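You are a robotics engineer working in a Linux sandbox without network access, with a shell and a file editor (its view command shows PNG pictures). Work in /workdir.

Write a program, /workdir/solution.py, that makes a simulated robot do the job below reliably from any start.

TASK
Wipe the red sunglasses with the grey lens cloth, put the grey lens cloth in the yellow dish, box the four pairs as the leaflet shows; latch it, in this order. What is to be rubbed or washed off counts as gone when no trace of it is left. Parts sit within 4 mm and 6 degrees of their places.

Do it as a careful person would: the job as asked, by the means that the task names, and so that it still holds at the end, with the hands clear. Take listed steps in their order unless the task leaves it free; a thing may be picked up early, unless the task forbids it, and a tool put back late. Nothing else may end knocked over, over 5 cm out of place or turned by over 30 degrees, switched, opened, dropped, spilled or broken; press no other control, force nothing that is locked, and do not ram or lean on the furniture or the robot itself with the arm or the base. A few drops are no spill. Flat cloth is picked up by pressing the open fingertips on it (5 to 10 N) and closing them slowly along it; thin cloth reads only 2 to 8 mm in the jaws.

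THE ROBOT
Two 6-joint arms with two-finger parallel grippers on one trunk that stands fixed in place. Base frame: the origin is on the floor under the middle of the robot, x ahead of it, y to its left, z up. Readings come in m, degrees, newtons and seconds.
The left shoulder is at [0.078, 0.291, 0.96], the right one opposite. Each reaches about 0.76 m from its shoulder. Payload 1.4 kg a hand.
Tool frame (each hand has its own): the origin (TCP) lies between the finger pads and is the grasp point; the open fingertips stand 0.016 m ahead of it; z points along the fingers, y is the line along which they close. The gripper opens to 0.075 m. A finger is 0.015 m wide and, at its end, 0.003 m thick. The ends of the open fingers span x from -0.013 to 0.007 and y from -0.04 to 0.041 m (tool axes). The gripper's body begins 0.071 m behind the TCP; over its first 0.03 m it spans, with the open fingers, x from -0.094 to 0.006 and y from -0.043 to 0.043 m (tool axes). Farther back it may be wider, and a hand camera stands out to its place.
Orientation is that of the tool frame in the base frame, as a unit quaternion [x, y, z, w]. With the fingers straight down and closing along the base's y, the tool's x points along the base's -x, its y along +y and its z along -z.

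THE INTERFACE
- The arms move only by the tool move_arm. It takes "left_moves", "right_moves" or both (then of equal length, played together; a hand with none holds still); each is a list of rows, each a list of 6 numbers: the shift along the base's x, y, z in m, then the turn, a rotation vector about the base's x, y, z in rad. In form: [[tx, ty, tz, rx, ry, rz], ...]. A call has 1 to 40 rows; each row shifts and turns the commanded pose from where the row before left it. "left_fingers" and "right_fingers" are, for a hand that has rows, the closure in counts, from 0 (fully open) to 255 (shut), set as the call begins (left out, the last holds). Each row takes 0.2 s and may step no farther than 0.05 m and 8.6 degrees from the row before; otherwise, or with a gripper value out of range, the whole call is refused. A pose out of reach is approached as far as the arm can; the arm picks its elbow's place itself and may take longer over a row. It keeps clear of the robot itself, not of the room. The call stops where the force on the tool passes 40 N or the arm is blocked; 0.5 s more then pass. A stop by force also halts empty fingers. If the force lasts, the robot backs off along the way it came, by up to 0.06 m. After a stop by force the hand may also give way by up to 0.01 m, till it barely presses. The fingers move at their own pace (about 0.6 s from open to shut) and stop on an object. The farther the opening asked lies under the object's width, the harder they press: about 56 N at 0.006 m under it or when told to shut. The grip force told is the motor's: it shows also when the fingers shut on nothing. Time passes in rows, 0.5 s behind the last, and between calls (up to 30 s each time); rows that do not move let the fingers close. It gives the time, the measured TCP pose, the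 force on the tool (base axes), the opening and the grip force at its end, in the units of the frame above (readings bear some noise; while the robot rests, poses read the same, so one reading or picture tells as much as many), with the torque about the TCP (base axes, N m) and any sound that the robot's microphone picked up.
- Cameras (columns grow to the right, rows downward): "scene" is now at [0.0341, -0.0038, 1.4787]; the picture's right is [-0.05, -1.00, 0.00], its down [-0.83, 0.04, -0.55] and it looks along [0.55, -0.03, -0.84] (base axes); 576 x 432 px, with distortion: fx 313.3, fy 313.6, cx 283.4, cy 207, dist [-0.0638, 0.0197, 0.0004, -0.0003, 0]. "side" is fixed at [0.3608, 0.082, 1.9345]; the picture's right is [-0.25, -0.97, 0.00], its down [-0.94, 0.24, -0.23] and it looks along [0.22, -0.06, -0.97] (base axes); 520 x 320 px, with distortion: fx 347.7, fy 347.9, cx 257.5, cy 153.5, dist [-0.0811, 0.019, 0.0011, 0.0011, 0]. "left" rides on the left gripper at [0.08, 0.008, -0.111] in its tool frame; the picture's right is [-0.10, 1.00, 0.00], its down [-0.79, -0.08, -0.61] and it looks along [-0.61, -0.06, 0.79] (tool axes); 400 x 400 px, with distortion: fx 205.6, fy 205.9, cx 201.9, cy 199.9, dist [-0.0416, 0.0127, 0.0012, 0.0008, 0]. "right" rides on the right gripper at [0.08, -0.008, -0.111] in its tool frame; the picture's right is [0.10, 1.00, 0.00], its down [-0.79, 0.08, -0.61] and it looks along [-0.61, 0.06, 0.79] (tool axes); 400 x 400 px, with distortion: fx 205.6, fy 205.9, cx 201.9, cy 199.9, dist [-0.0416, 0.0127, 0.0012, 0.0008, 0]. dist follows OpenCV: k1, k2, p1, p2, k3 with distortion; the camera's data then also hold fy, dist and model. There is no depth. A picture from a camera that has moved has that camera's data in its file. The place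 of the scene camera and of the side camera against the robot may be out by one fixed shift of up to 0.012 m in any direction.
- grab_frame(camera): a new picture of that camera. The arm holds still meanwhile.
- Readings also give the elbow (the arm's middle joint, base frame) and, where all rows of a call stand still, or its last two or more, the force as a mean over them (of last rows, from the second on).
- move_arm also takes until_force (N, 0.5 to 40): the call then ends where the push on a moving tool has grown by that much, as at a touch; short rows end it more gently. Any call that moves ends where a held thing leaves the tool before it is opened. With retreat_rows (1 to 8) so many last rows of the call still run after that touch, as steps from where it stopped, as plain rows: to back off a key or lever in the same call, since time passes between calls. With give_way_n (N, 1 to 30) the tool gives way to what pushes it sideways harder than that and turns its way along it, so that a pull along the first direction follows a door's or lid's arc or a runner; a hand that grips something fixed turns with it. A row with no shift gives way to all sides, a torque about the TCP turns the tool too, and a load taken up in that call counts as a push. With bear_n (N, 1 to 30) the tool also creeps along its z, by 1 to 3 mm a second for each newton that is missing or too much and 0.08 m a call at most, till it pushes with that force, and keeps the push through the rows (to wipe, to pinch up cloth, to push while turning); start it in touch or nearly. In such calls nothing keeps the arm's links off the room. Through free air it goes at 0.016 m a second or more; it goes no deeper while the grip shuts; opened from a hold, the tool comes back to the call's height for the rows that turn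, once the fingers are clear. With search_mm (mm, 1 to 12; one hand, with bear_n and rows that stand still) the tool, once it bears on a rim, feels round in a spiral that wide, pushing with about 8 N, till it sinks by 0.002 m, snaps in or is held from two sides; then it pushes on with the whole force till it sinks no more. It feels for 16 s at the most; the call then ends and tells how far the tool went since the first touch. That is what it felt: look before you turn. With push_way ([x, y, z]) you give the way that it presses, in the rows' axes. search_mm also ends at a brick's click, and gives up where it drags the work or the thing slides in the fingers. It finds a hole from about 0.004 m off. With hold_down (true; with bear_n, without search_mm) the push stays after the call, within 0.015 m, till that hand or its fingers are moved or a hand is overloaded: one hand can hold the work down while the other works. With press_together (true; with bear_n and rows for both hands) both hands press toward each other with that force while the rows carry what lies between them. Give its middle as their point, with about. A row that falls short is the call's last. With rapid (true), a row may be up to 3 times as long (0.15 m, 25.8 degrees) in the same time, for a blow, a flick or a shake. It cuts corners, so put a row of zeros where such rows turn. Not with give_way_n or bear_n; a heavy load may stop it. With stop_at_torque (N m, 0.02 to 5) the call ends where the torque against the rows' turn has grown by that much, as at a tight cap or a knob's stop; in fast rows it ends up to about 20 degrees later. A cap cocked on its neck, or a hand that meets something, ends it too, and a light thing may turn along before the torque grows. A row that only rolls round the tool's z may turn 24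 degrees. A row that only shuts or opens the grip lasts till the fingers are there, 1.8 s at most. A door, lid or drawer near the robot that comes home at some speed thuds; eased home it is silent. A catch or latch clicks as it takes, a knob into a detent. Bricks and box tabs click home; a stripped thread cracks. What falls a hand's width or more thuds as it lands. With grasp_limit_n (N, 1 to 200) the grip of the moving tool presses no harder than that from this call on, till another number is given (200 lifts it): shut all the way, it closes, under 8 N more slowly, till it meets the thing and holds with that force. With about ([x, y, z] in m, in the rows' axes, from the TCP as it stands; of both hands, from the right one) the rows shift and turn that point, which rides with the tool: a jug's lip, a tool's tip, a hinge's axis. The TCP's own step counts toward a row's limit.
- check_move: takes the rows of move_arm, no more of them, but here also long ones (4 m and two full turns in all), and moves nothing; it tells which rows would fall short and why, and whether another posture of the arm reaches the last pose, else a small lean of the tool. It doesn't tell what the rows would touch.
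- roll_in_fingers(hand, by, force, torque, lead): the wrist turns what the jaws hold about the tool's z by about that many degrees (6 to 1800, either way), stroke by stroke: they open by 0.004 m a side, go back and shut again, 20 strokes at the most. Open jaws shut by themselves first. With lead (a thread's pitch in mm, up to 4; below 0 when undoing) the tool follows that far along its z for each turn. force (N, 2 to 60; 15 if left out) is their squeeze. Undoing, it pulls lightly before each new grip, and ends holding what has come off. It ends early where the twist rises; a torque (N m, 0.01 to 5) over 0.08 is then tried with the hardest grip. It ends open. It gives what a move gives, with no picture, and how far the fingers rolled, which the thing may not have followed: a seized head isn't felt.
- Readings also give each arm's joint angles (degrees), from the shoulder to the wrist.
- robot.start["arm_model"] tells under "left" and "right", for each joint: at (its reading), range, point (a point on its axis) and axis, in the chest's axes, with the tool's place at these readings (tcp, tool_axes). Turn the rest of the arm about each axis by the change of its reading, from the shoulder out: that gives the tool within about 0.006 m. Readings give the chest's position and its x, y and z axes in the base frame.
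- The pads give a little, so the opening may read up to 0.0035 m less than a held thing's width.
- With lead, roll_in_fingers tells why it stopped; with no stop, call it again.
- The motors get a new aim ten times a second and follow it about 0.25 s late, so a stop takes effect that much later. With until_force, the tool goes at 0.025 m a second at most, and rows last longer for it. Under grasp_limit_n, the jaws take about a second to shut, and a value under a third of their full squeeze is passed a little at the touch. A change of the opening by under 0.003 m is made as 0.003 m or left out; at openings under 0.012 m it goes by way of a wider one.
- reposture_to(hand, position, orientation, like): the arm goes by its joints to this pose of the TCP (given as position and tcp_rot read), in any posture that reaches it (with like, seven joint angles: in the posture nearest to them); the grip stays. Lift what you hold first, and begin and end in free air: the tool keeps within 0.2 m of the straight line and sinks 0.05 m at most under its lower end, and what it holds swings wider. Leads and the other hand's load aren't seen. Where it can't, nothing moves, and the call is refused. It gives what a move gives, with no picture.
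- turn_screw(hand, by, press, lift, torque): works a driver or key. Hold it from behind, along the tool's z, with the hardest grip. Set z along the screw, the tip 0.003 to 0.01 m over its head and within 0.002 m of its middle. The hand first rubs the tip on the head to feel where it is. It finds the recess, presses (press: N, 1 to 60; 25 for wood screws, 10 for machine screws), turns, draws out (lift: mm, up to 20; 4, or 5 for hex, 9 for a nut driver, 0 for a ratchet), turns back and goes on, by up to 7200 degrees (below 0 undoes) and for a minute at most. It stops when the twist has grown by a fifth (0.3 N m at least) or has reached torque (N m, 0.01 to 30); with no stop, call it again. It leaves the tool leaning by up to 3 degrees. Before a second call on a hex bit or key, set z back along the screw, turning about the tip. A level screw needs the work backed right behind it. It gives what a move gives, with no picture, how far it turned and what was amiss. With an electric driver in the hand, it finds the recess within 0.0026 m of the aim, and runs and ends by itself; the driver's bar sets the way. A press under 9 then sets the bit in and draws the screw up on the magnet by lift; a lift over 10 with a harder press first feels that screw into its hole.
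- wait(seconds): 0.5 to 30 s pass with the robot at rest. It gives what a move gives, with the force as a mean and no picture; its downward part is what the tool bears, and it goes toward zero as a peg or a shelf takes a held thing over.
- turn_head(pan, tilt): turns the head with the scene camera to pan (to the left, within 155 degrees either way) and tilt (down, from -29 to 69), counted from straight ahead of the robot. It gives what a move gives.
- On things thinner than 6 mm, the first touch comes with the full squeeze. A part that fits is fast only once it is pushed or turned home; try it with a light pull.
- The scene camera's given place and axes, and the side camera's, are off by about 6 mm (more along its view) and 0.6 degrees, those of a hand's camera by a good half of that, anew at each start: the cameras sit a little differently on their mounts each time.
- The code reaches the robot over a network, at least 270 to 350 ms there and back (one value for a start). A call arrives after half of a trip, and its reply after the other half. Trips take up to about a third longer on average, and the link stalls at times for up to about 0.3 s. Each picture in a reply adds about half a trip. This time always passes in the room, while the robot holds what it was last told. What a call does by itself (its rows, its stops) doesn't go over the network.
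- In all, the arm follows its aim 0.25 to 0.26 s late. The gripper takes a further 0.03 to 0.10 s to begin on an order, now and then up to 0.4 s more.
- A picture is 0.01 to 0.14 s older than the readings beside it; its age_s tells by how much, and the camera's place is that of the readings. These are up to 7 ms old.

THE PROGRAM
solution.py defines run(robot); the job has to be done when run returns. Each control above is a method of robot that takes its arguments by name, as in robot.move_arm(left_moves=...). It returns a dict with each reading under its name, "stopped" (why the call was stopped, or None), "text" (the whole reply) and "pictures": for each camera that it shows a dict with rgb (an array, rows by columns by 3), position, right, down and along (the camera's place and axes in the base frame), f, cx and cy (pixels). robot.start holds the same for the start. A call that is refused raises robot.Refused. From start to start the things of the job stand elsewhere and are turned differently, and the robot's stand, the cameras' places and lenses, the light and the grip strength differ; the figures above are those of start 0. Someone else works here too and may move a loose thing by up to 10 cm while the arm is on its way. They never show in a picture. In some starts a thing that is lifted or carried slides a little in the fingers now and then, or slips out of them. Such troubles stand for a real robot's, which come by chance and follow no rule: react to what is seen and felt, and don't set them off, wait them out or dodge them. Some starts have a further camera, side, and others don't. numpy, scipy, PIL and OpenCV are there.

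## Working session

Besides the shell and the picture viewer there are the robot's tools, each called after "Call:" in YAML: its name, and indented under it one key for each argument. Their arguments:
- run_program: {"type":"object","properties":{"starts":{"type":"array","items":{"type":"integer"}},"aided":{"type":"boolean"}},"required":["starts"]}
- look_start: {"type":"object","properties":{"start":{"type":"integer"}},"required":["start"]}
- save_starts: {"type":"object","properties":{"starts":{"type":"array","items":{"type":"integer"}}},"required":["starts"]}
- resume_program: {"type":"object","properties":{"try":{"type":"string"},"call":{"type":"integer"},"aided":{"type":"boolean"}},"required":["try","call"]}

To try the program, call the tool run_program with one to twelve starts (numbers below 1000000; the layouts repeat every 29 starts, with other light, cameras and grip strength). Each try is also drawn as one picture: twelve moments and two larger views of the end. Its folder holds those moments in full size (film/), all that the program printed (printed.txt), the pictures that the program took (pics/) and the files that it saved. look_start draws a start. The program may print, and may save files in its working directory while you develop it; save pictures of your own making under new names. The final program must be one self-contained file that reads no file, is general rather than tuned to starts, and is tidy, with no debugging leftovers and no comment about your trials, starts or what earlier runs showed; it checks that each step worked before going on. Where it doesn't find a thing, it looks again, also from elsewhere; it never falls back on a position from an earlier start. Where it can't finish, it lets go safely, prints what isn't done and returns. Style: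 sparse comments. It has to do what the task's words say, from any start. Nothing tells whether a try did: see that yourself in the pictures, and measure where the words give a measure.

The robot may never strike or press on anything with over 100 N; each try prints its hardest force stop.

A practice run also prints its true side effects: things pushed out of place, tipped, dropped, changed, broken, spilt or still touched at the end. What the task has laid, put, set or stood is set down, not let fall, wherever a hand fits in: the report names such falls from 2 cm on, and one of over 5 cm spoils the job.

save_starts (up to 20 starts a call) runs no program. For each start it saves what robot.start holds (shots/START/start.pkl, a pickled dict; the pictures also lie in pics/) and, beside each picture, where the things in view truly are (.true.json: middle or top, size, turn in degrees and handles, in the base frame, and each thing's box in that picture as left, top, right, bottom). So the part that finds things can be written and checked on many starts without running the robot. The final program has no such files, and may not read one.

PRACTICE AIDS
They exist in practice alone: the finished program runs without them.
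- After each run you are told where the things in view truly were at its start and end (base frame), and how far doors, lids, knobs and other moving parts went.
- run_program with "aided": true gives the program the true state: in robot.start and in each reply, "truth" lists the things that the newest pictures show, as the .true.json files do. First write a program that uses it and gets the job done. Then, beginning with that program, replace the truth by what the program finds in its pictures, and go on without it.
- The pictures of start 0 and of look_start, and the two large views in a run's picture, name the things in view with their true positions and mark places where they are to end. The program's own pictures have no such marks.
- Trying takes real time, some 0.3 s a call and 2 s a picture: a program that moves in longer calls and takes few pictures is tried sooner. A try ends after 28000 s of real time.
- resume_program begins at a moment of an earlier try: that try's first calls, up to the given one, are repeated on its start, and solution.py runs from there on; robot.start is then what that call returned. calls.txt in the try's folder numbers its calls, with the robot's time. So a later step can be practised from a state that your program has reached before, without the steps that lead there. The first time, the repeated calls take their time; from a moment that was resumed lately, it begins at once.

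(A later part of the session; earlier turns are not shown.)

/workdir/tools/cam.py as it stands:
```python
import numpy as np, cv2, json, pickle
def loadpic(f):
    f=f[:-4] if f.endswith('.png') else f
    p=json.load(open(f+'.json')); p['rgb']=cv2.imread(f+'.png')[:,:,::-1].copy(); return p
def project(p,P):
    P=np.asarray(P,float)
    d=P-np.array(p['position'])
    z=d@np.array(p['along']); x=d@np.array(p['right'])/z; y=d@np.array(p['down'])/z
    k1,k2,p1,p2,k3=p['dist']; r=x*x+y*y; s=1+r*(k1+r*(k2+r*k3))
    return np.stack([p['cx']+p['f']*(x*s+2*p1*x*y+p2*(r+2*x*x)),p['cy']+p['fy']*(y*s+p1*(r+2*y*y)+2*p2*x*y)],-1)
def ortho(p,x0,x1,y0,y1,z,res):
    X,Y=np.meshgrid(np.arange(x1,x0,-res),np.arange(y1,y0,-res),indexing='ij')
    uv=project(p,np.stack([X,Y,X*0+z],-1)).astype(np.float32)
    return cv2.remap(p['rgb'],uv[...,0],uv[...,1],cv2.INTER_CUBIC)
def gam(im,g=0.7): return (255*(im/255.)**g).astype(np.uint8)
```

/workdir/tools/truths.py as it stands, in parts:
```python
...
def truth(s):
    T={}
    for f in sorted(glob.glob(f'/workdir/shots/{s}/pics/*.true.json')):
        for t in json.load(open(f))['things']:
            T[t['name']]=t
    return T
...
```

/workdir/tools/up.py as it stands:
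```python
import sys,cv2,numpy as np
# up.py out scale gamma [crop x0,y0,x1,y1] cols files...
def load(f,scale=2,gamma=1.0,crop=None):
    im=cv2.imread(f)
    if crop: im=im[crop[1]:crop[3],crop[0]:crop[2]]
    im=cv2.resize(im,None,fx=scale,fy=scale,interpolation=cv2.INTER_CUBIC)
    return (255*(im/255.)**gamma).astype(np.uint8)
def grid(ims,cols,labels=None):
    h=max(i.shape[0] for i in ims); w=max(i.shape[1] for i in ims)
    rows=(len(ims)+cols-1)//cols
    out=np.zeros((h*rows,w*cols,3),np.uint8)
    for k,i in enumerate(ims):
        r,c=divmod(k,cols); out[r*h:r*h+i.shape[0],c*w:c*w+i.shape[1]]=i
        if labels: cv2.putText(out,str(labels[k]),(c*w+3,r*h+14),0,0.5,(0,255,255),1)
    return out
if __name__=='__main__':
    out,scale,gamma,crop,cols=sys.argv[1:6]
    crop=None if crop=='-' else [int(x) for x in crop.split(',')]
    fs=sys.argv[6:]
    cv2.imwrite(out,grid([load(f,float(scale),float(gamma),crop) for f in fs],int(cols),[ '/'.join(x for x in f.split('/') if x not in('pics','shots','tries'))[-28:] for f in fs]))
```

Call:
run_program:
  starts: [13]
  aided: true

```text
start 13: the program ran to its end; ended at 43 s after 34 calls; force stops 0; side effects: none; picture: runs/006_start13/film.png
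truly, at the start (base frame, m): red sunglasses middle [0.426, 0.195, 0.776], turned -90.0 degrees; dish top [0.686, 0.219, 0.754], turned -90.0 degrees; green sunglasses middle [0.426, -0.195, 0.776], turned -90.0 degrees; orange sunglasses middle [0.423, 0.365, 0.775], turned -90.0 degrees; white sunglasses middle [0.426, -0.37, 0.776], turned -90.0 degrees; red sunglasses right temple middle [0.515, 0.27, 0.775], turned to 0.0 degrees (shut 88.0, open 0.0); orange sunglasses left temple middle [0.51, 0.301, 0.776], turned to 0.0 degrees (shut 84.0, open 0.0); red sunglasses left temple middle [0.515, 0.12, 0.775], turned to 0.0 degrees (shut 84.0, open 0.0); sunglasses box middle [0.487, 0.0, 0.769], turned -90.0 degrees; padded display board middle [0.487, 0.0, 0.751], turned -90.0 degrees; green sunglasses right temple middle [0.515, -0.12, 0.776], turned to 0.0 degrees (shut 88.0, open 0.0); orange sunglasses right temple middle [0.51, 0.429, 0.776], turned to 0.0 degrees (shut 88.0, open 0.0); brass clasp middle [0.63, 0.0, 0.991], turned to 90.0 degrees (shut 0.0, open 90.0); sunglasses box lid middle [0.623, 0.0, 0.877], turned to 100.0 degrees (shut 0.0, open 100.0); green sunglasses left temple middle [0.515, -0.27, 0.776], turned to 0.0 degrees (shut 84.0, open 0.0); white sunglasses right temple middle [0.515, -0.295, 0.775], turned to 0.0 degrees (shut 88.0, open 0.0)
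truly, at the end (base frame, m): red sunglasses middle [0.431, 0.195, 0.776], turned -89.0 degrees; dish top [0.686, 0.219, 0.754], turned -90.0 degrees; green sunglasses middle [0.426, -0.195, 0.776], turned -90.0 degrees; orange sunglasses middle [0.423, 0.365, 0.775], turned -90.0 degrees; white sunglasses middle [0.426, -0.37, 0.776], turned -90.0 degrees; orange sunglasses left temple middle [0.51, 0.301, 0.776], turned to 0.0 degrees (shut 84.0, open 0.0); red sunglasses right temple middle [0.519, 0.27, 0.775], turned to 0.0 degrees (shut 88.0, open 0.0); red sunglasses left temple middle [0.521, 0.121, 0.775], turned to 0.0 degrees (shut 84.0, open 0.0); orange sunglasses right temple middle [0.51, 0.429, 0.776], turned to 0.0 degrees (shut 88.0, open 0.0); sunglasses box middle [0.487, 0.0, 0.769], turned -90.0 degrees; padded display board middle [0.487, 0.0, 0.751], turned -90.0 degrees; white sunglasses left temple middle [0.515, -0.445, 0.775], turned to 0.0 degrees (shut 84.0, open 0.0); yellow dish middle [0.686, 0.219, 0.759], turned -90.0 degrees; white sunglasses right temple middle [0.515, -0.295, 0.775], turned to 0.0 degrees (shut 88.0, open 0.0); sunglasses box lid middle [0.623, 0.0, 0.877], turned to 100.0 degrees (shut 0.0, open 100.0); green sunglasses left temple middle [0.515, -0.27, 0.776], turned to 0.0 degrees (shut 84.0, open 0.0)
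truly, parts that move: red sunglasses right temple turns from 88 (shut) to 0 (open) degrees: 0 at the start, 0 to 0 on the way, 0 at the end; orange sunglasses left temple turns from 84 (shut) to 0 (open) degrees: 0 at the start, 0 to 0 on the way, 0 at the end; red sunglasses left temple turns from 84 (shut) to 0 (open) degrees: 0 at the start, 0 to 0 on the way, 0 at the end; green sunglasses right temple turns from 88 (shut) to 0 (open) degrees: 0 at the start, 0 to 0 on the way, 0 at the end; orange sunglasses right temple turns from 88 (shut) to 0 (open) degrees: 0 at the start, 0 to 0 on the way, 0 at the end; brass clasp turns from 0 (shut) to 90 (open) degrees: 90 at the start, 90 to 90 on the way, 90 at the end; sunglasses box lid turns from 0 (shut) to 100 (open) degrees: 100 at the start, 100 to 100 on the way, 100 at the end; green sunglasses left temple turns from 84 (shut) to 0 (open) degrees: 0 at the start, 0 to 0 on the way, 0 at the end
2.6, 16.8] None
  pic 22 []
23 go [ 0.45 -0.25  0.9 ] err [-7.3 -7.   3.5] right t 29.8 p [ 0.4427 -0.257   0.9035] F [-4.6 -1.  -0.3] w 0.075 q [6.0, 35.6, 0.0, 75.0, 68.3, 90.3, 4.9] None
  pic 24 [{'name': 'spray cap', 'centre': [0.725, -0.259, 0.848], 'size': [0.019, 0.018, 0.023], 'yaw': -110.0, 'tilt': 0, 'foot_top_z': [0.836, 0.86]}]
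25 go [ 0.62 -0.3   0.97] err [-3.5  6.9 -0.5] right t 32.5 p [ 0.6165 -0.2931  0.9695] F [-5.3 -0.1 -1.3] w 0.075 q [0.6, 40.2, 0.0, 58.2, 43.2, 90.0, 1.8] None
  pic 26 [{'name': 'spray cap', 'centre': [0.725, -0.259, 0.848], 'size': [0.019, 0.018, 0.023], 'yaw': -110.0, 'tilt': 0, 'foot_top_z': [0.836, 0.86]}, {'name': 'spray pump', 'centre': [0.725, -0.259, 0.799], 'size': [0.024, 0.023, 0.086], 'yaw': -110.0, 'tilt': 0, 'foot_top_z': [0.756, 0.842]}, {'name': 'spray bottle', 'centre': [0.725, -0.259, 0.791], 'size': [0.032, 0.032, 0.083], 'yaw': -110.0, 'tilt': 0, 'foot_top_z': [0.75, 0.833]}]
27 go [ 0.64 -0.22  0.97] err [3.5 0.1 0.2] right t 35.3 p [ 0.6435 -0.2199  0.9702] F [-7.3  1.6 -0.7] w 0.075 q [0.1, 42.9, 0.0, 61.1, 30.3, 54.6, -28.4] None
  pic 28 [{'name': 'spray button', 'centre': [0.725, -0.259, 0.851], 'handles': [[0.725, -0.259, 0.856]], 'moves': 'slides', 'axis': [0.0, 0.0, -1.0], 'now': -0.0, 'shut_open': [0.0, 0.004]}, {'name': 'spray cap', 'centre': [0.725, -0.259, 0.848], 'size': [0.019, 0.018, 0.023], 'yaw': -110.0, 'tilt': 0, 'foot_top_z': [0.836, 0.86]}, {'name': 'spray pump', 'centre': [0.725, -0.259, 0.799], 'size': [0.024, 0.023, 0.086], 'yaw': -110.0, 'tilt': 0, 'foot_top_z': [0.756, 0.842]}, {'name': 'spray bottle', 'centre': [0.725, -0.259, 0.791], 'size': [0.032, 0.032, 0.083], 'yaw': -110.0, 'tilt': 0, 'foot_top_z': [0.75, 0.833]}]
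29 go [ 0.5  -0.55  0.97] err [14.   1.5  5.3] right t 39.0 p [ 0.514  -0.5485  0.9753] F [-6.6  3.2 -2.9] w 0.075 q [-29.3, 40.5, 0.0, 52.8, 57.7, 87.5, -2.7] None
  pic 30 [{'name': 'lens brush', 'centre': [0.763, -0.599, 0.756], 'size': [0.136, 0.015, 0.013], 'yaw': -20.0, 'tilt': 0, 'foot_top_z': [0.75, 0.763], 'handles': [[0.746, -0.593, 0.756]]}, {'name': 'cleaner lid', 'centre': [0.716, -0.8, 0.842], 'handles': [[0.666, -0.8, 0.842]], 'moves': 'turns', 'axis': [0.0, 1.0, 0.0], 'pivot': [0.764, -0.8, 0.835], 'now': -0.0, 'shut_open': [0.0, 98.0]}]
31 go [ 0.25 -0.5   0.97] err [  4.8  -1.6 -12.1] right t 42.0 p [ 0.2548 -0.5016  0.9579] F [ 2.9 -2.4  0.2] w 0.075 q [-39.8, 9.8, 0.0, 99.1, 71.6, 91.4, -36.7] None
  pic 32 []
  pic 33 []
  pic 34 []
```

```bash
cd /workdir; cut -c1-230 runs/006_start13/printed.txt | head -24; python3 tools/up.py v/a.png 1.1 0.7 - 4 $(ls runs/006_start13/pics/*left.png runs/006_start13/pics/*right.png| grep -v 000_)
```

```text
1 go [ 0.28 -0.3   0.97] err [-1.9  0.6 -1.5] right t 2.5 p [ 0.2781 -0.2994  0.9685] F [3.5 1.3 1.9] w 0.075 q [0.7, -0.4, 0.0, 108.0, 74.3, 91.4, 2.3] None
2 go [0.45 0.22 0.9 ] err [-6.3 -2.4  2.5] left t 4.3 p [0.4437 0.2176 0.9025] F [-5.3  0.8 -0.9] w 0.075 q [10.8, 38.9, 0.0, 70.1, 71.4, 89.8, 11.2] None
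  pic 3 []
4 go [0.66 0.25 0.93] err [-5.6 -2.2  1.1] left t 7.2 p [0.6544 0.2478 0.9311] F [-8.9  0.3 -1.8] w 0.075 q [5.4, 52.1, 0.0, 46.5, 42.4, 92.5, 4.2] None
  pic 5 [{'name': 'brown glasses case', 'centre': [0.811, 0.171, 0.76], 'size': [0.168, 0.06, 0.02], 'yaw': -79.0, 'tilt': 0, 'foot_top_z': [0.75, 0.77]}, {'name': 'brown glasses case lid', 'centre': [0.859, 0.181, 0.8], 'handles'
6 go [0.8  0.22 0.93] err [ 5.4  7.5 -9. ] left t 9.7 p [0.8054 0.2275 0.921 ] F [-9.9  1.2  0.5] w 0.075 q [7.0, 72.9, 0.0, 36.8, -8.1, 96.8, 1.5] None
  pic 7 [{'name': 'brown glasses case lid', 'centre': [0.859, 0.181, 0.8], 'handles': [[0.851, 0.179, 0.833]], 'moves': 'turns', 'axis': [-0.2, 0.98, 0.0], 'pivot': [0.842, 0.177, 0.77], 'now': 94.0, 'shut_open': [0.0, 94.0]}, {'n
8 go [0.72 0.24 1.  ] err [14.6 -2.6 -0.9] left t 11.8 p [0.7346 0.2374 0.9991] F [ 3.9 -0.5 -0.4] w 0.075 q [6.9, 52.0, 0.0, 47.6, 15.6, 96.9, 1.8] None
  pic 9 [{'name': 'brown glasses case lid', 'centre': [0.859, 0.181, 0.8], 'handles': [[0.851, 0.179, 0.833]], 'moves': 'turns', 'axis': [-0.2, 0.98, 0.0], 'pivot': [0.842, 0.177, 0.77], 'now': 94.0, 'shut_open': [0.0, 94.0]}, {'n
10 go [0.66 0.22 0.95] err [-5.2  1.  -0.1] left t 14.4 p [0.6548 0.221  0.9499] F [-4.2  0.3 -1.7] w 0.075 q [0.8, 47.2, 0.0, 56.7, 31.9, 58.1, -28.1] None
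  pic 11 [{'name': 'brown glasses case', 'centre': [0.811, 0.171, 0.76], 'size': [0.168, 0.06, 0.02], 'yaw': -79.0, 'tilt': 0, 'foot_top_z': [0.75, 0.77]}, {'name': 'brown glasses case lid', 'centre': [0.859, 0.181, 0.8], 'handles
12 go [0.4  0.25 0.95] err [ 4.6 -4.1 -1.1] left t 17.8 p [0.4046 0.2459 0.9489] F [4.5 0.2 0.4] w 0.075 q [7.0, 26.1, 0.0, 79.4, 73.5, 87.2, 4.8] None
13 go [0.37  0.195 0.83 ] err [-25.2   7.1  -3.1] left t 19.6 p [0.3448 0.2021 0.8269] F [ 2.7 -0.3 -1.4] w 0.075 q [21.7, 6.9, 0.0, 135.3, 15.8, 99.8, 18.8] None
  pic 14 []
15 go [0.39  0.195 0.79 ] err [11.5 -3.3  6.8] left t 21.6 p [0.4015 0.1917 0.7968] F [-0.2  0.1  2.3] w 0.075 q [23.1, 16.3, 0.0, 148.4, -30.2, 106.7, 18.3] None
  pic 16 []
17 go [0.28 0.25 0.8 ] err [ 50.6 -21.4   5.4] left t 23.7 p [0.3306 0.2286 0.8054] F [ 2.7 -1.3 -1.9] w 0.075 q [19.8, -0.6, 0.0, 158.2, -15.2, 102.9, 16.9] None
18 go [0.28 0.25 0.65] err [ 45.5 -19.8 152.3] left t 24.7 p [0.3255 0.2302 0.8023] F [ 2.3 -2.8 -1.8] w 0.075 q [19.8, -0.6, 0.0, 158.6, -14.7, 102.6, 16.8] None
  pic 19 []
20 go [0.28 0.25 0.9 ] err [ 45.5 -19.9 -97.7] left t 26.2 p [0.3255 0.2301 0.8023] F [ 2.5 -1.7 -1.2] w 0.075 q [19.8, -0.6, 0.0, 158.6, -14.7, 102.6, 16.8] None
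21 go [0.25 0.45 0.95] err [  75.5 -219.9 -147.7] left t 27.2 p [0.3255 0.2301 0.8023] F [ 2.7 -2.5 -1.9] w 0.075 q [19.8, -0.6, 0.0, 158.6, -14.7, 102.6, 16.8] None
  pic 22 []
23 go [ 0.45 -0.25  0.9 ] err [-7.3 -7.   3.5] right t 29.8 p [ 0.4427 -0.257   0.9035] F [-4.6 -1.  -0.3] w 0.075 q [6.0, 35.6, 0.0, 75.0, 68.3, 90.3, 4.9] None
  pic 24 [{'name': 'spray cap', 'centre': [0.725, -0.259, 0.848], 'size': [0.019, 0.018, 0.023], 'yaw': -110.0, 'tilt': 0, 'foot_top_z': [0.836, 0.86]}]
```

View /workdir/v/a.png

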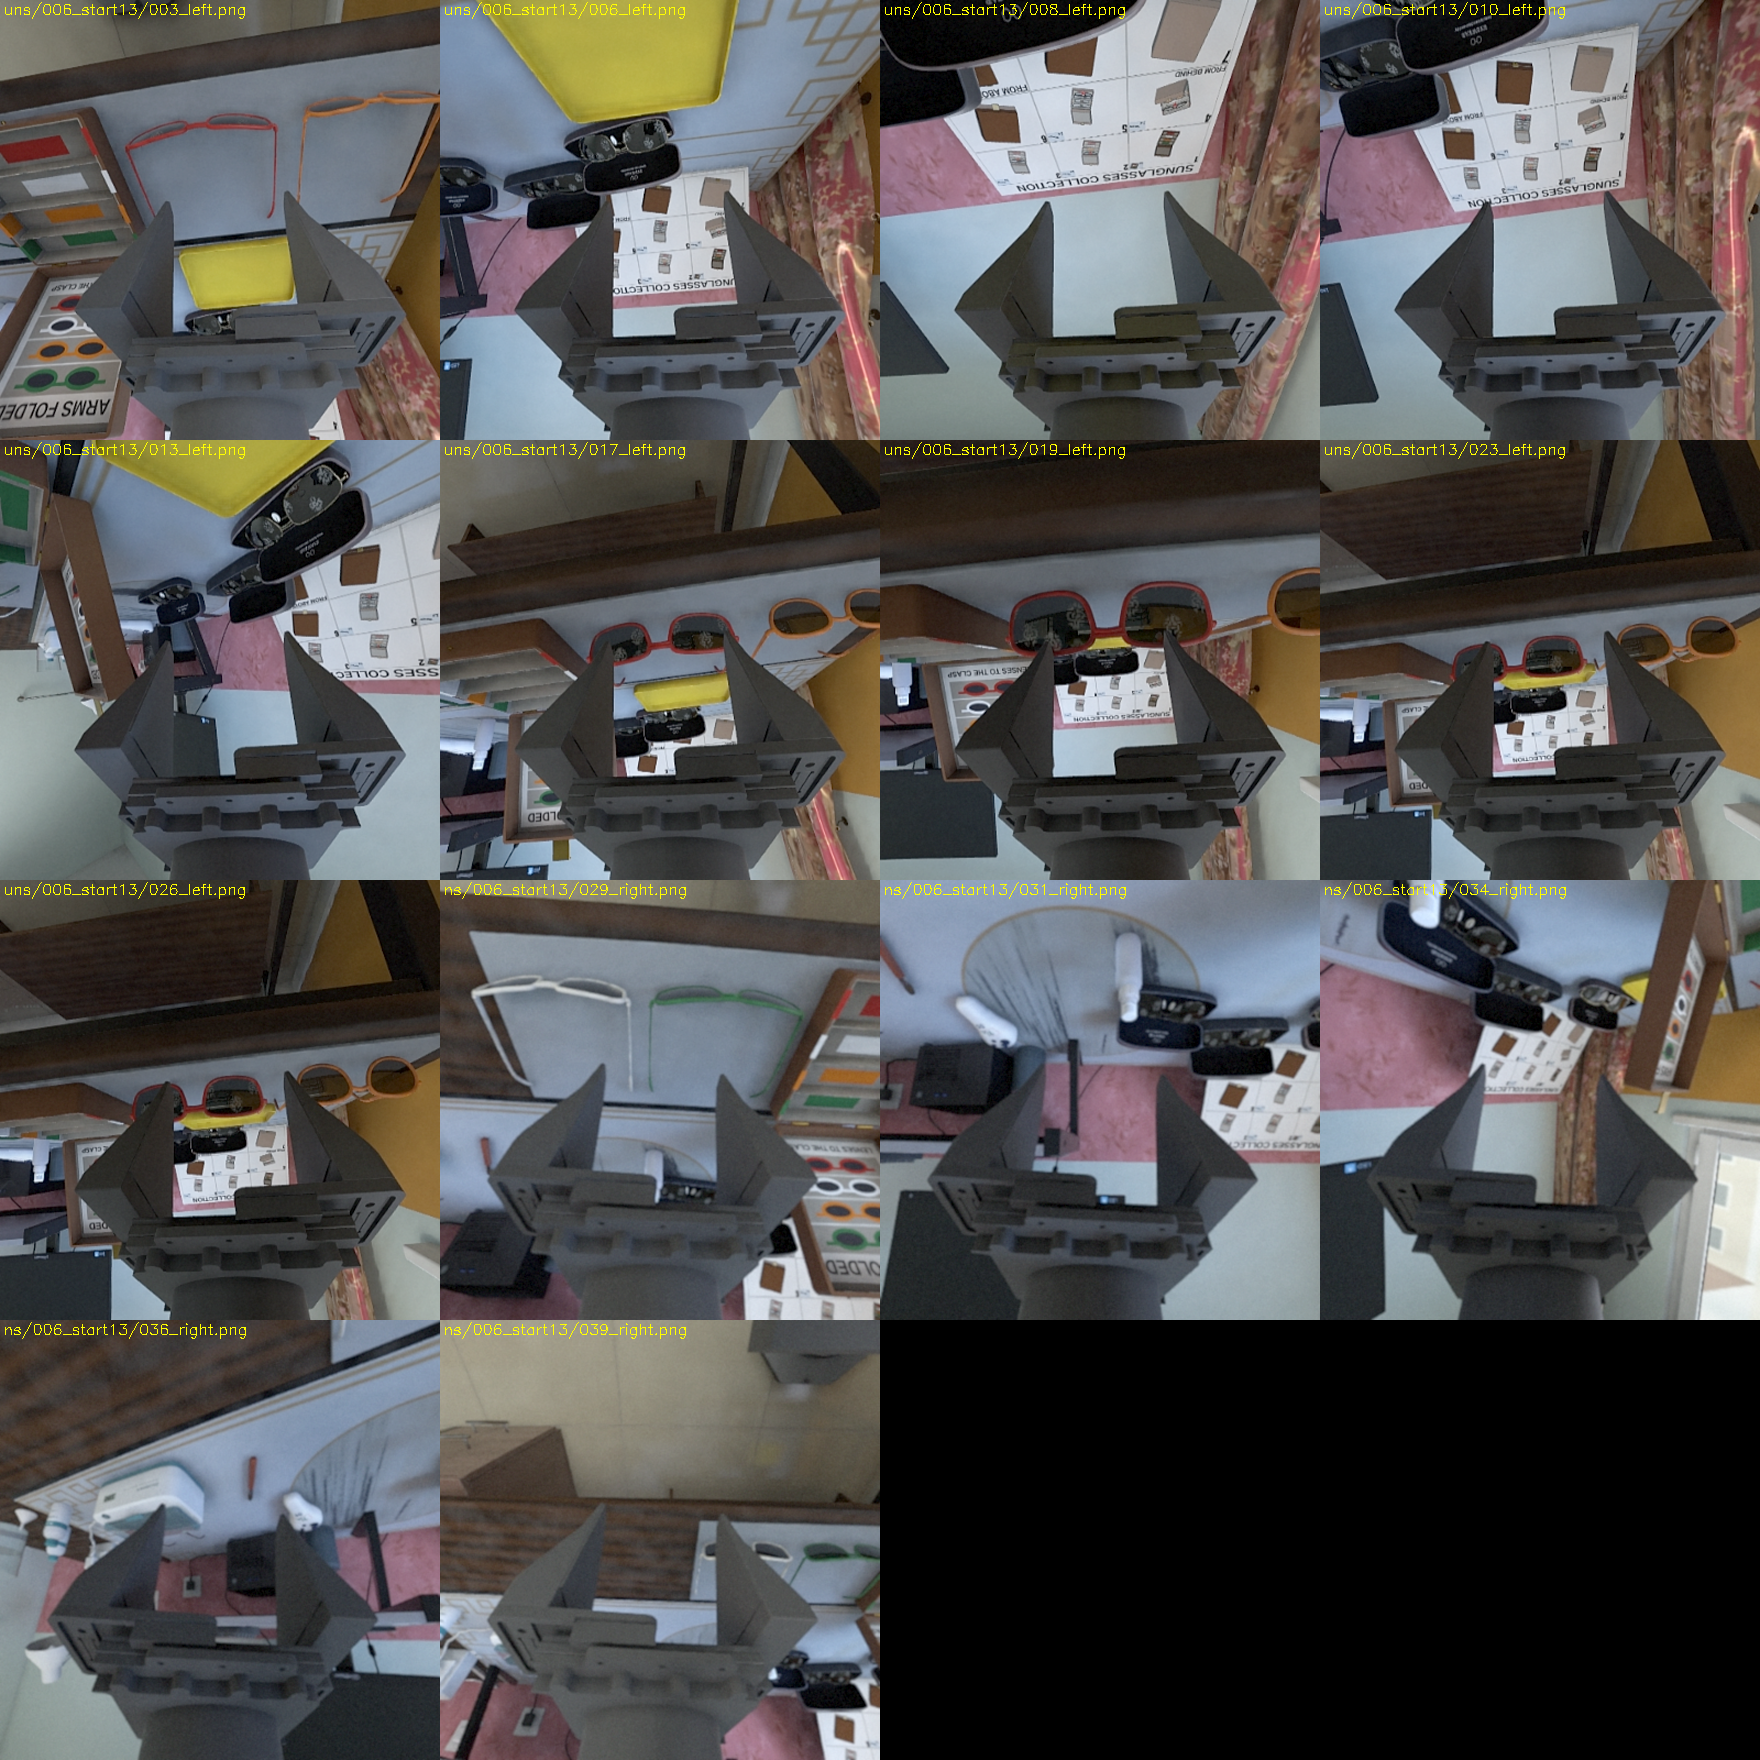

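```bash
cd /workdir; python3 - <<'E'
import pickle
L=pickle.load(open('runs/006_start13/log.pkl','rb'))
T={}
for r in L:
    for t in r['truth']: T[t['name']]=t
for n,t in T.items():
    if 'temple' not in n: print(n,t.get('centre'),t.get('size'))
for i in(13,15,17,18,20):
    print(i,[l for l in L[i-1]['text'].split('\n') if not l.split(':')[0].startswith(('left_','right_','chest','head','clock'))])
import sys; sys.path.insert(0,'tools')
from cam import *; from up import grid
ims=[]
for s,dx,dy in[(7,0,0),(27,0,0)]:
    p=loadpic(f'shots/{s}/pics/000_side.png')
    ims.append(gam(ortho(p,0.25+dx,1.3+dx,-1.6+dy,0.7+dy,0.753,0.0014),0.7)[:,:,::-1])
cv2.imwrite('v/a.png',grid(ims,1))
im=cv2.imread('runs/006_start13/pics/008_left.png')[::-1,::-1][200:400,60:350]
im2=cv2.imread('runs/006_start13/pics/019_left.png')[::-1,::-1][190:290,80:300]
cv2.imwrite('v/b.png',grid([cv2.resize(im,None,fx=4,fy=4,interpolation=cv2.INTER_CUBIC),gam(cv2.resize(im2,None,fx=5,fy=5,interpolation=cv2.INTER_CUBIC))],1)[:1300])
E
```

```text
red sunglasses [0.431, 0.195, 0.776] [0.159, 0.019, 0.046]
dish None [0.184, 0.154]
green sunglasses [0.426, -0.195, 0.776] [0.159, 0.019, 0.044]
orange sunglasses [0.423, 0.365, 0.775] [0.137, 0.014, 0.044]
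white sunglasses [0.426, -0.37, 0.776] [0.159, 0.019, 0.046]
sunglasses box [0.487, 0.0, 0.769] [0.176, 0.193, 0.031]
padded display board [0.487, 0.0, 0.751] [0.9, 0.208, 0.005]
brass clasp [0.63, 0.0, 0.992] None
sunglasses box lid [0.623, 0.0, 0.877] None
yellow dish [0.686, 0.219, 0.759] [0.19, 0.16, 0.018]
silver sunglasses [0.819, 0.173, 0.767] [0.159, 0.019, 0.044]
brown glasses case [0.811, 0.171, 0.76] [0.168, 0.06, 0.02]
brown glasses case lid [0.859, 0.181, 0.8] None
sunglasses box leaflet [1.089, 0.2, 0.883] [0.42, 0.193, 0.265]
black glasses case lid [0.977, 0.007, 0.817] None
black sunglasses [0.926, -0.003, 0.771] [0.166, 0.02, 0.058]
black glasses case [0.918, -0.001, 0.765] [0.182, 0.072, 0.031]
spray cap [0.725, -0.259, 0.848] [0.019, 0.018, 0.023]
spray pump [0.725, -0.259, 0.799] [0.024, 0.023, 0.086]
spray bottle [0.725, -0.259, 0.791] [0.032, 0.032, 0.083]
spray button [0.725, -0.259, 0.851] None
lens brush [0.763, -0.599, 0.756] [0.136, 0.015, 0.013]
cleaner lid [0.716, -0.8, 0.842] None
13 ["left joints allow a turn about the tool's z of: [140.0, -100.0]"]
15 ["left joints allow a turn about the tool's z of: [140.0, -100.0]"]
17 ["left hand out of reach, approached as far as the arm can: row 4 (row 4: the arm would meet the robot's body; short by 0.011 m and 2.0 degrees)", "left joints allow a turn about the tool's z of: [140.0, -100.0]"]
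18 ["left hand out of reach, approached as far as the arm can: row 1 (row 1: the arm would meet the robot's body; short by 0.026 m and 2.0 degrees)", "left joints allow a turn about the tool's z of: [140.0, -100.0]"]
20 ["left hand out of reach, approached as far as the arm can: row 1 (row 1: the arm would meet the robot's body; short by 0.019 m and 6.0 degrees)", "left joints allow a turn about the tool's z of: [140.0, -100.0]"]
```

View /workdir/v/a.png

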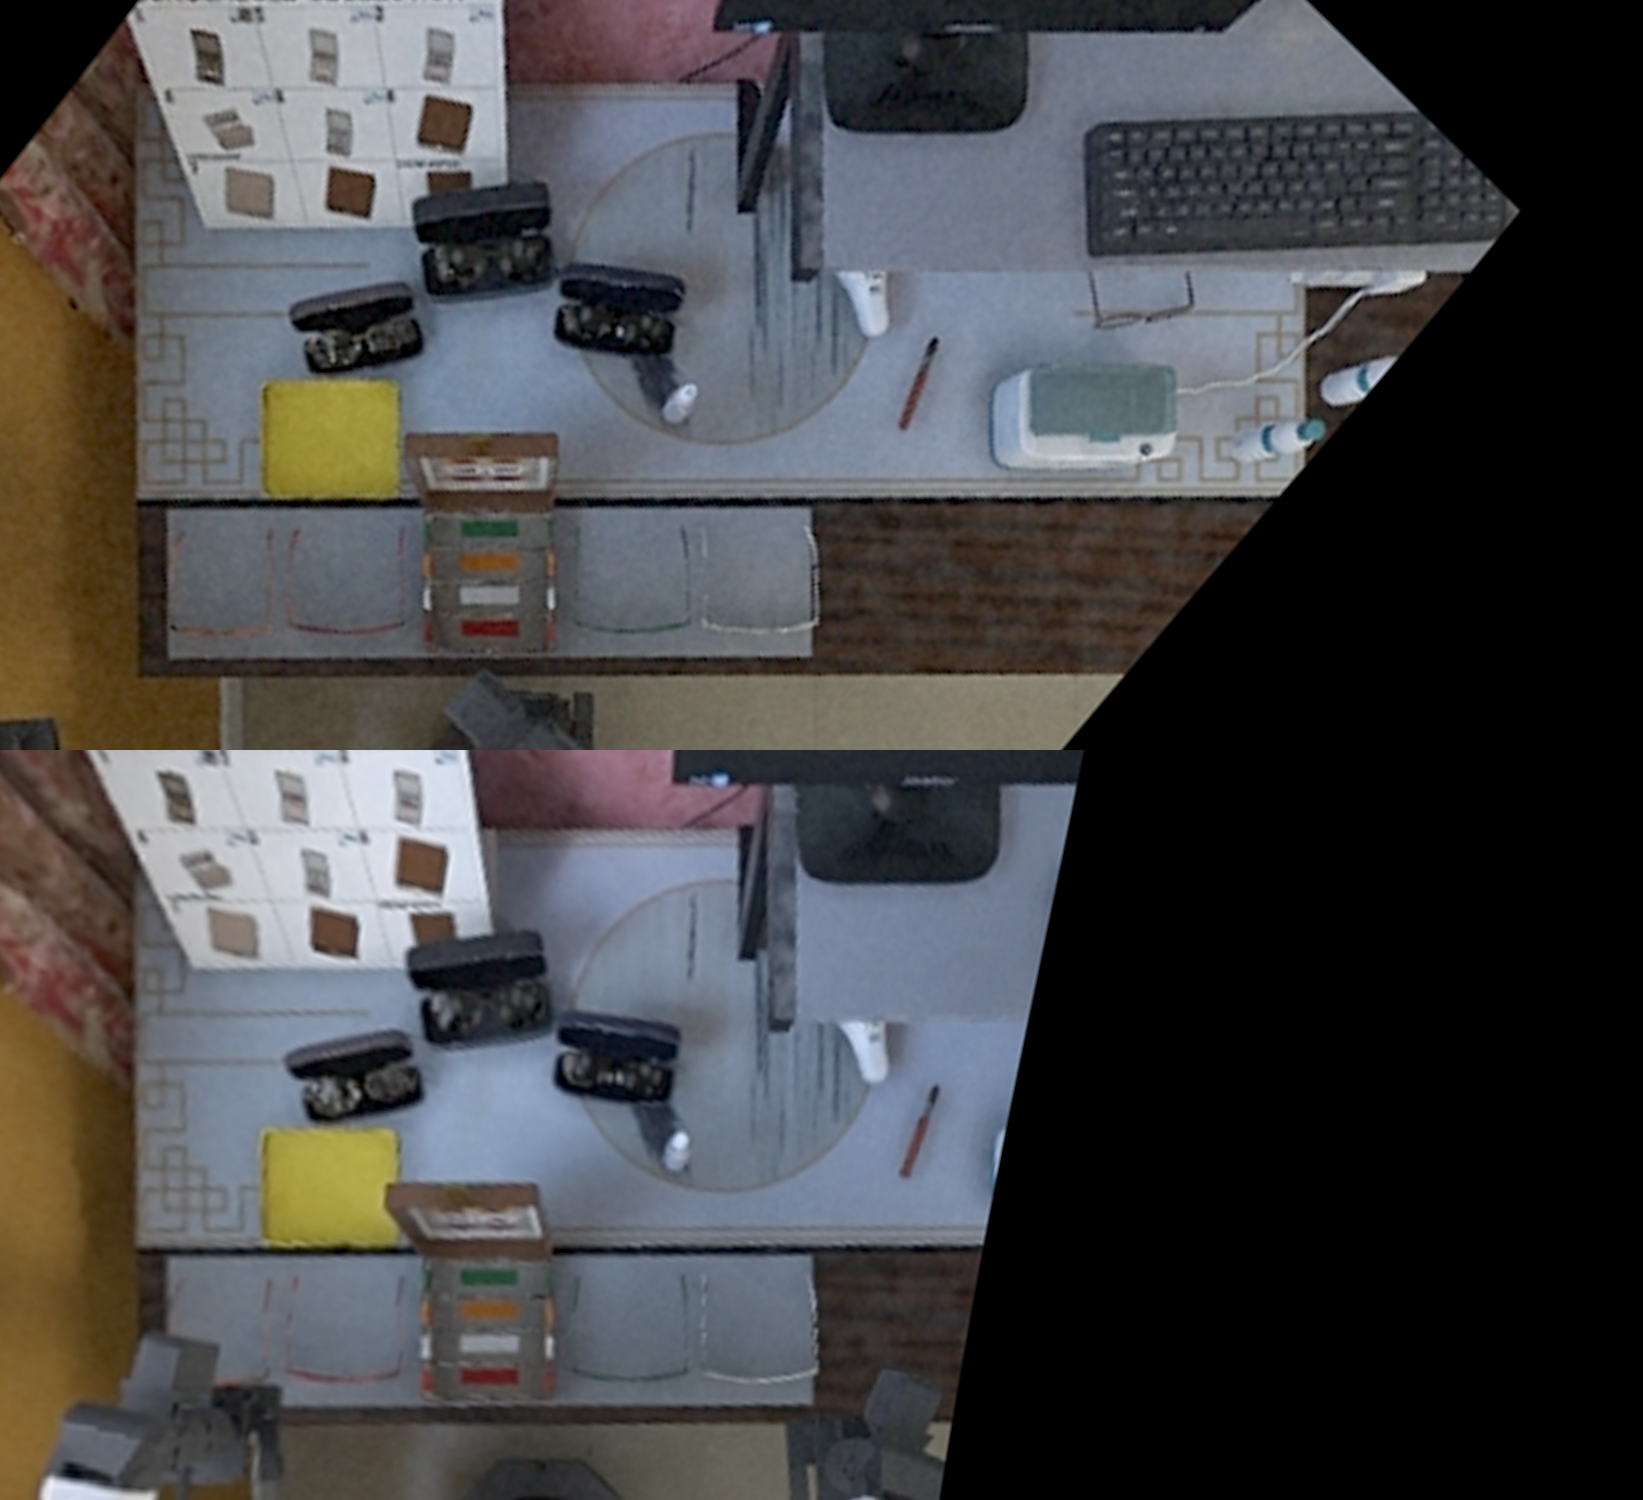

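View /workdir/v/b.png

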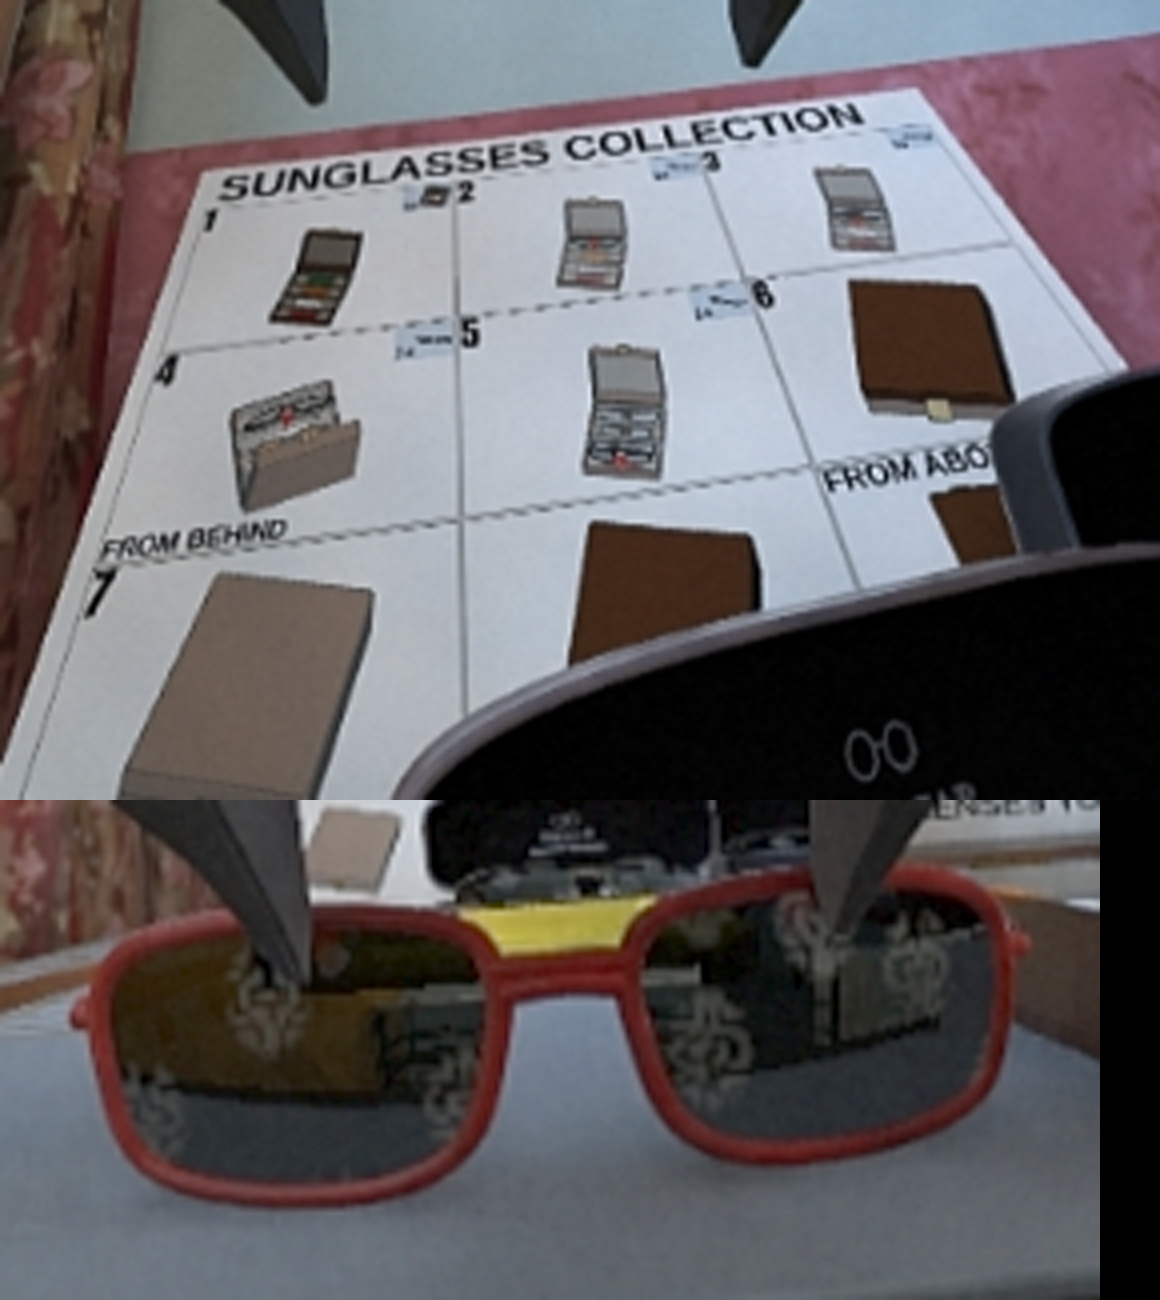

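```bash
cd /workdir; python3 - <<'E'
import sys; sys.path.insert(0,'tools')
from cam import *; from up import grid; from truths import truth
out=[]
for cam in('side','scene'):
    ims=[];ref=None;look=[]
    for s in [13 if cam=='side' else 1]+list(range(40)):
        b=truth(s)['sunglasses box']['centre']; dx,dy=b[0]-0.487,b[1]
        p=loadpic(f'shots/{s}/pics/000_{cam}.png')
        a=np.array(p['along']);o=np.array(p['position']); look.append(o+a*(0.77-o[2])/a[2]-[dx,dy,0])
        im=ortho(p,0.33+dx,1.03+dx,-0.95+dy,0.55+dy,0.75,0.001).astype(np.float32)
        g=cv2.GaussianBlur(im.mean(2),(0,0),2)
        if ref is None: ref=g; continue
        W=np.eye(3,dtype=np.float32)
        mask=np.zeros(g.shape,np.uint8); mask[200:640,40:1200]=1
        try: cc,W=cv2.findTransformECC(ref,g,W,cv2.MOTION_HOMOGRAPHY,(3,40,1e-4),mask,5)
        except Exception as e: continue
        if cc<0.6: continue
        im=cv2.warpPerspective(im,W,g.shape[::-1],flags=cv2.INTER_CUBIC|cv2.WARP_INVERSE_MAP)
        im*=130/np.median(im[250:400,700:1100],axis=(0,1)); ims.append(im.astype(np.float16))
    print(cam,len(ims),np.mean(look,0),np.std(look,0))
    m=np.median(np.array(ims),0).astype(np.float32)
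    out.append(np.clip((m-60)*2.2,0,255).astype(np.uint8)[:,:,::-1])
cv2.imwrite('v/a.png',grid(out,1))
E
```

```text
side 38 [0.55205247 0.07859578 0.77      ] [6.12815029e-02 6.04498127e-02 3.33066907e-16]
scene 17 [ 0.52376558 -0.00256898  0.77      ] [5.98941561e-02 2.54604567e-02 3.39769126e-16]
```

View /workdir/v/a.png

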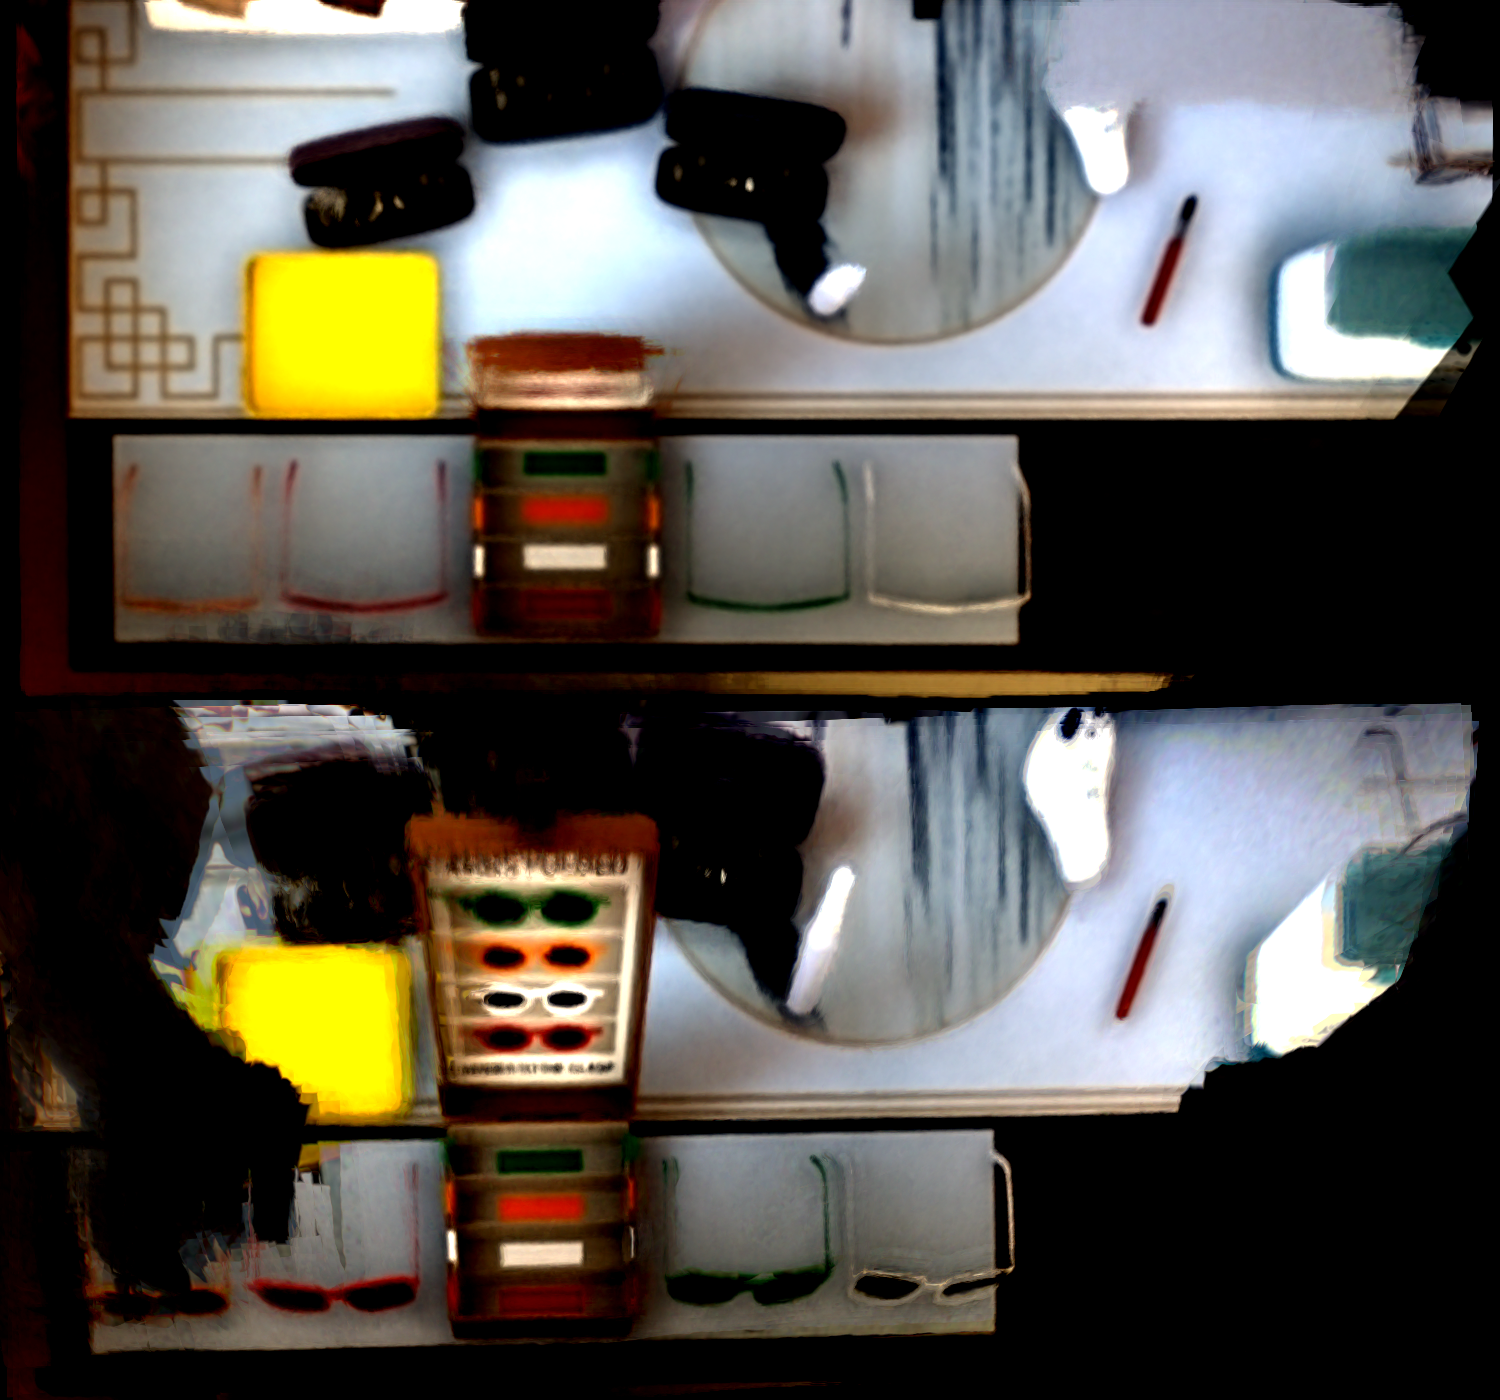

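```bash
cd /workdir; cat > base.py <<'E'
import numpy as np, cv2, json, pickle
from scipy.spatial.transform import Rotation as Rot
np.set_printoptions(precision=4,suppress=True,linewidth=200)
DOWN=Rot.from_quat([0,1,0,0])
def ori(yaw=0,pitch=0,roll=0):
    # pitch>0: fingers point forward
    return Rot.from_euler('ZYX',[yaw,-pitch,roll],degrees=True)*DOWN
OUT=open('out.txt','w')
def P(*a): print(*a,file=OUT,flush=True)
class Bot:
    def __init__(s,robot):
        s.r=robot; s.last=robot.start; s.log=[]; s.n=0
        if 'left_position' not in s.last: s.last=dict(s.last,**robot.wait(seconds=0.5))
        s.cp={h:s.pos(h) for h in('left','right')}; s.cr={h:s.rot(h) for h in('left','right')}
        s.n=-1; s.note(s.last)
    def note(s,r,tag=''):
        s.last=dict(s.last,**r); s.n+=1
        s.log.append(dict(s.last,pictures=r['pictures'],n=s.n,tag=tag,cp=dict(s.cp),cr={h:v.as_quat() for h,v in s.cr.items()}))
        return r
    def save(s): pickle.dump(s.log,open('log.pkl','wb'))
    def pos(s,h): return np.array(s.last[h+'_position'])
    def rot(s,h): return Rot.from_quat(s.last[h+'_tcp_rot'])
    def force(s,h): return np.array(s.last[h+'_contact_force'])
    def extra(s): return [l for l in s.last['text'].split('\n') if not l.startswith(('left_','right_','chest','head','clock')) and 'joints allow' not in l]
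    def show(s,h,tag=''):
        r=s.last
        P(s.n,tag,h,'cmd',s.cp[h],'err',((s.pos(h)-s.cp[h])*1000).round(1),np.degrees((s.rot(h)*s.cr[h].inv()).as_rotvec()).round(1),'F',s.force(h),'w',r[h+'_grip_width'],'q',r[h+'_joint angles'],r['stopped'] or '',*s.extra())
    def rel(s,h,d,rv=(0,0,0),n=None,step=0.03,hold=0,fingers=None,tag='',**k):
        d=np.array(d,float); rv=np.array(rv,float)
        n=n or int(max(1,np.ceil(np.linalg.norm(d)/step),np.ceil(np.linalg.norm(rv)/0.12)))
        rows=[list(np.r_[d,rv]/n)]*n+[[0]*6]*hold
        a={h+'_moves':rows}
        if fingers is not None: a[h+'_fingers']=fingers
        r=s.r.move_arm(**a,**k)
        s.cp[h]=s.cp[h]+d; s.cr[h]=Rot.from_rotvec(rv)*s.cr[h]
        s.note(r,tag); s.show(h,tag)
        if r['stopped'] or 'out of reach' in r['text']: s.cp[h]=s.pos(h); s.cr[h]=s.rot(h)
        return r
    def go(s,h,p,R=None,**k):
        rv=(R*s.cr[h].inv()).as_rotvec() if R is not None else np.zeros(3)
        return s.rel(h,np.array(p)-s.cp[h],rv,**k)
    def pic(s,c,tag=''):
        p=s.note(s.r.grab_frame(camera=c),tag or c)['pictures'][c]
        cv2.imwrite('p%03d_%s.png'%(s.n,tag or c),p['rgb'][:,:,::-1])
        P(s.n,'pic',c,[t for t in s.last.get('truth',[]) if 'cloth' in t['name']])
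        return p
def run(robot):
    b=Bot(robot)
    try: main(b)
    finally: b.save()
E
cat base.py > solution.py; cat >> solution.py <<'E'
def main(b):
    b.go('right',[0.24,-0.2,0.97],ori())
    b.go('left',[0.45,0.22,0.92],ori())
    b.go('left',[0.70,0.14,0.90],ori(-50,60)); b.pic('left')
    b.go('left',[0.72,0.10,0.90],ori(-50,75)); b.pic('left')
    b.go('left',[0.70,0.22,0.90],ori(0,60)); b.pic('left')
    b.go('left',[0.68,0.22,0.84],ori(0,35)); b.pic('left')
    b.go('left',[0.45,0.22,0.92],ori())
    b.go('left',[0.23,0.15,0.92],ori())
    b.go('left',[0.23,0.15,0.70],ori()); b.pic('left')
    b.go('left',[0.25,0.15,0.62],ori(0,8)); b.pic('left')
    b.go('left',[0.28,0.15,0.63],ori(-20,20)); b.pic('left')
    b.go('right',[0.23,-0.2,0.70],ori()); b.pic('right')
    b.go('right',[0.25,-0.2,0.62],ori(0,8)); b.pic('right')
    b.go('right',[0.28,-0.2,0.63],ori(20,20)); b.pic('right')
    b.pic('scene'); b.pic('side')
    T={}
    for r in b.log:
        for t in r['truth']: T[t['name']]=t
    P([n for n in T if 'temple' not in n])
E
```

```text
(no output)
```

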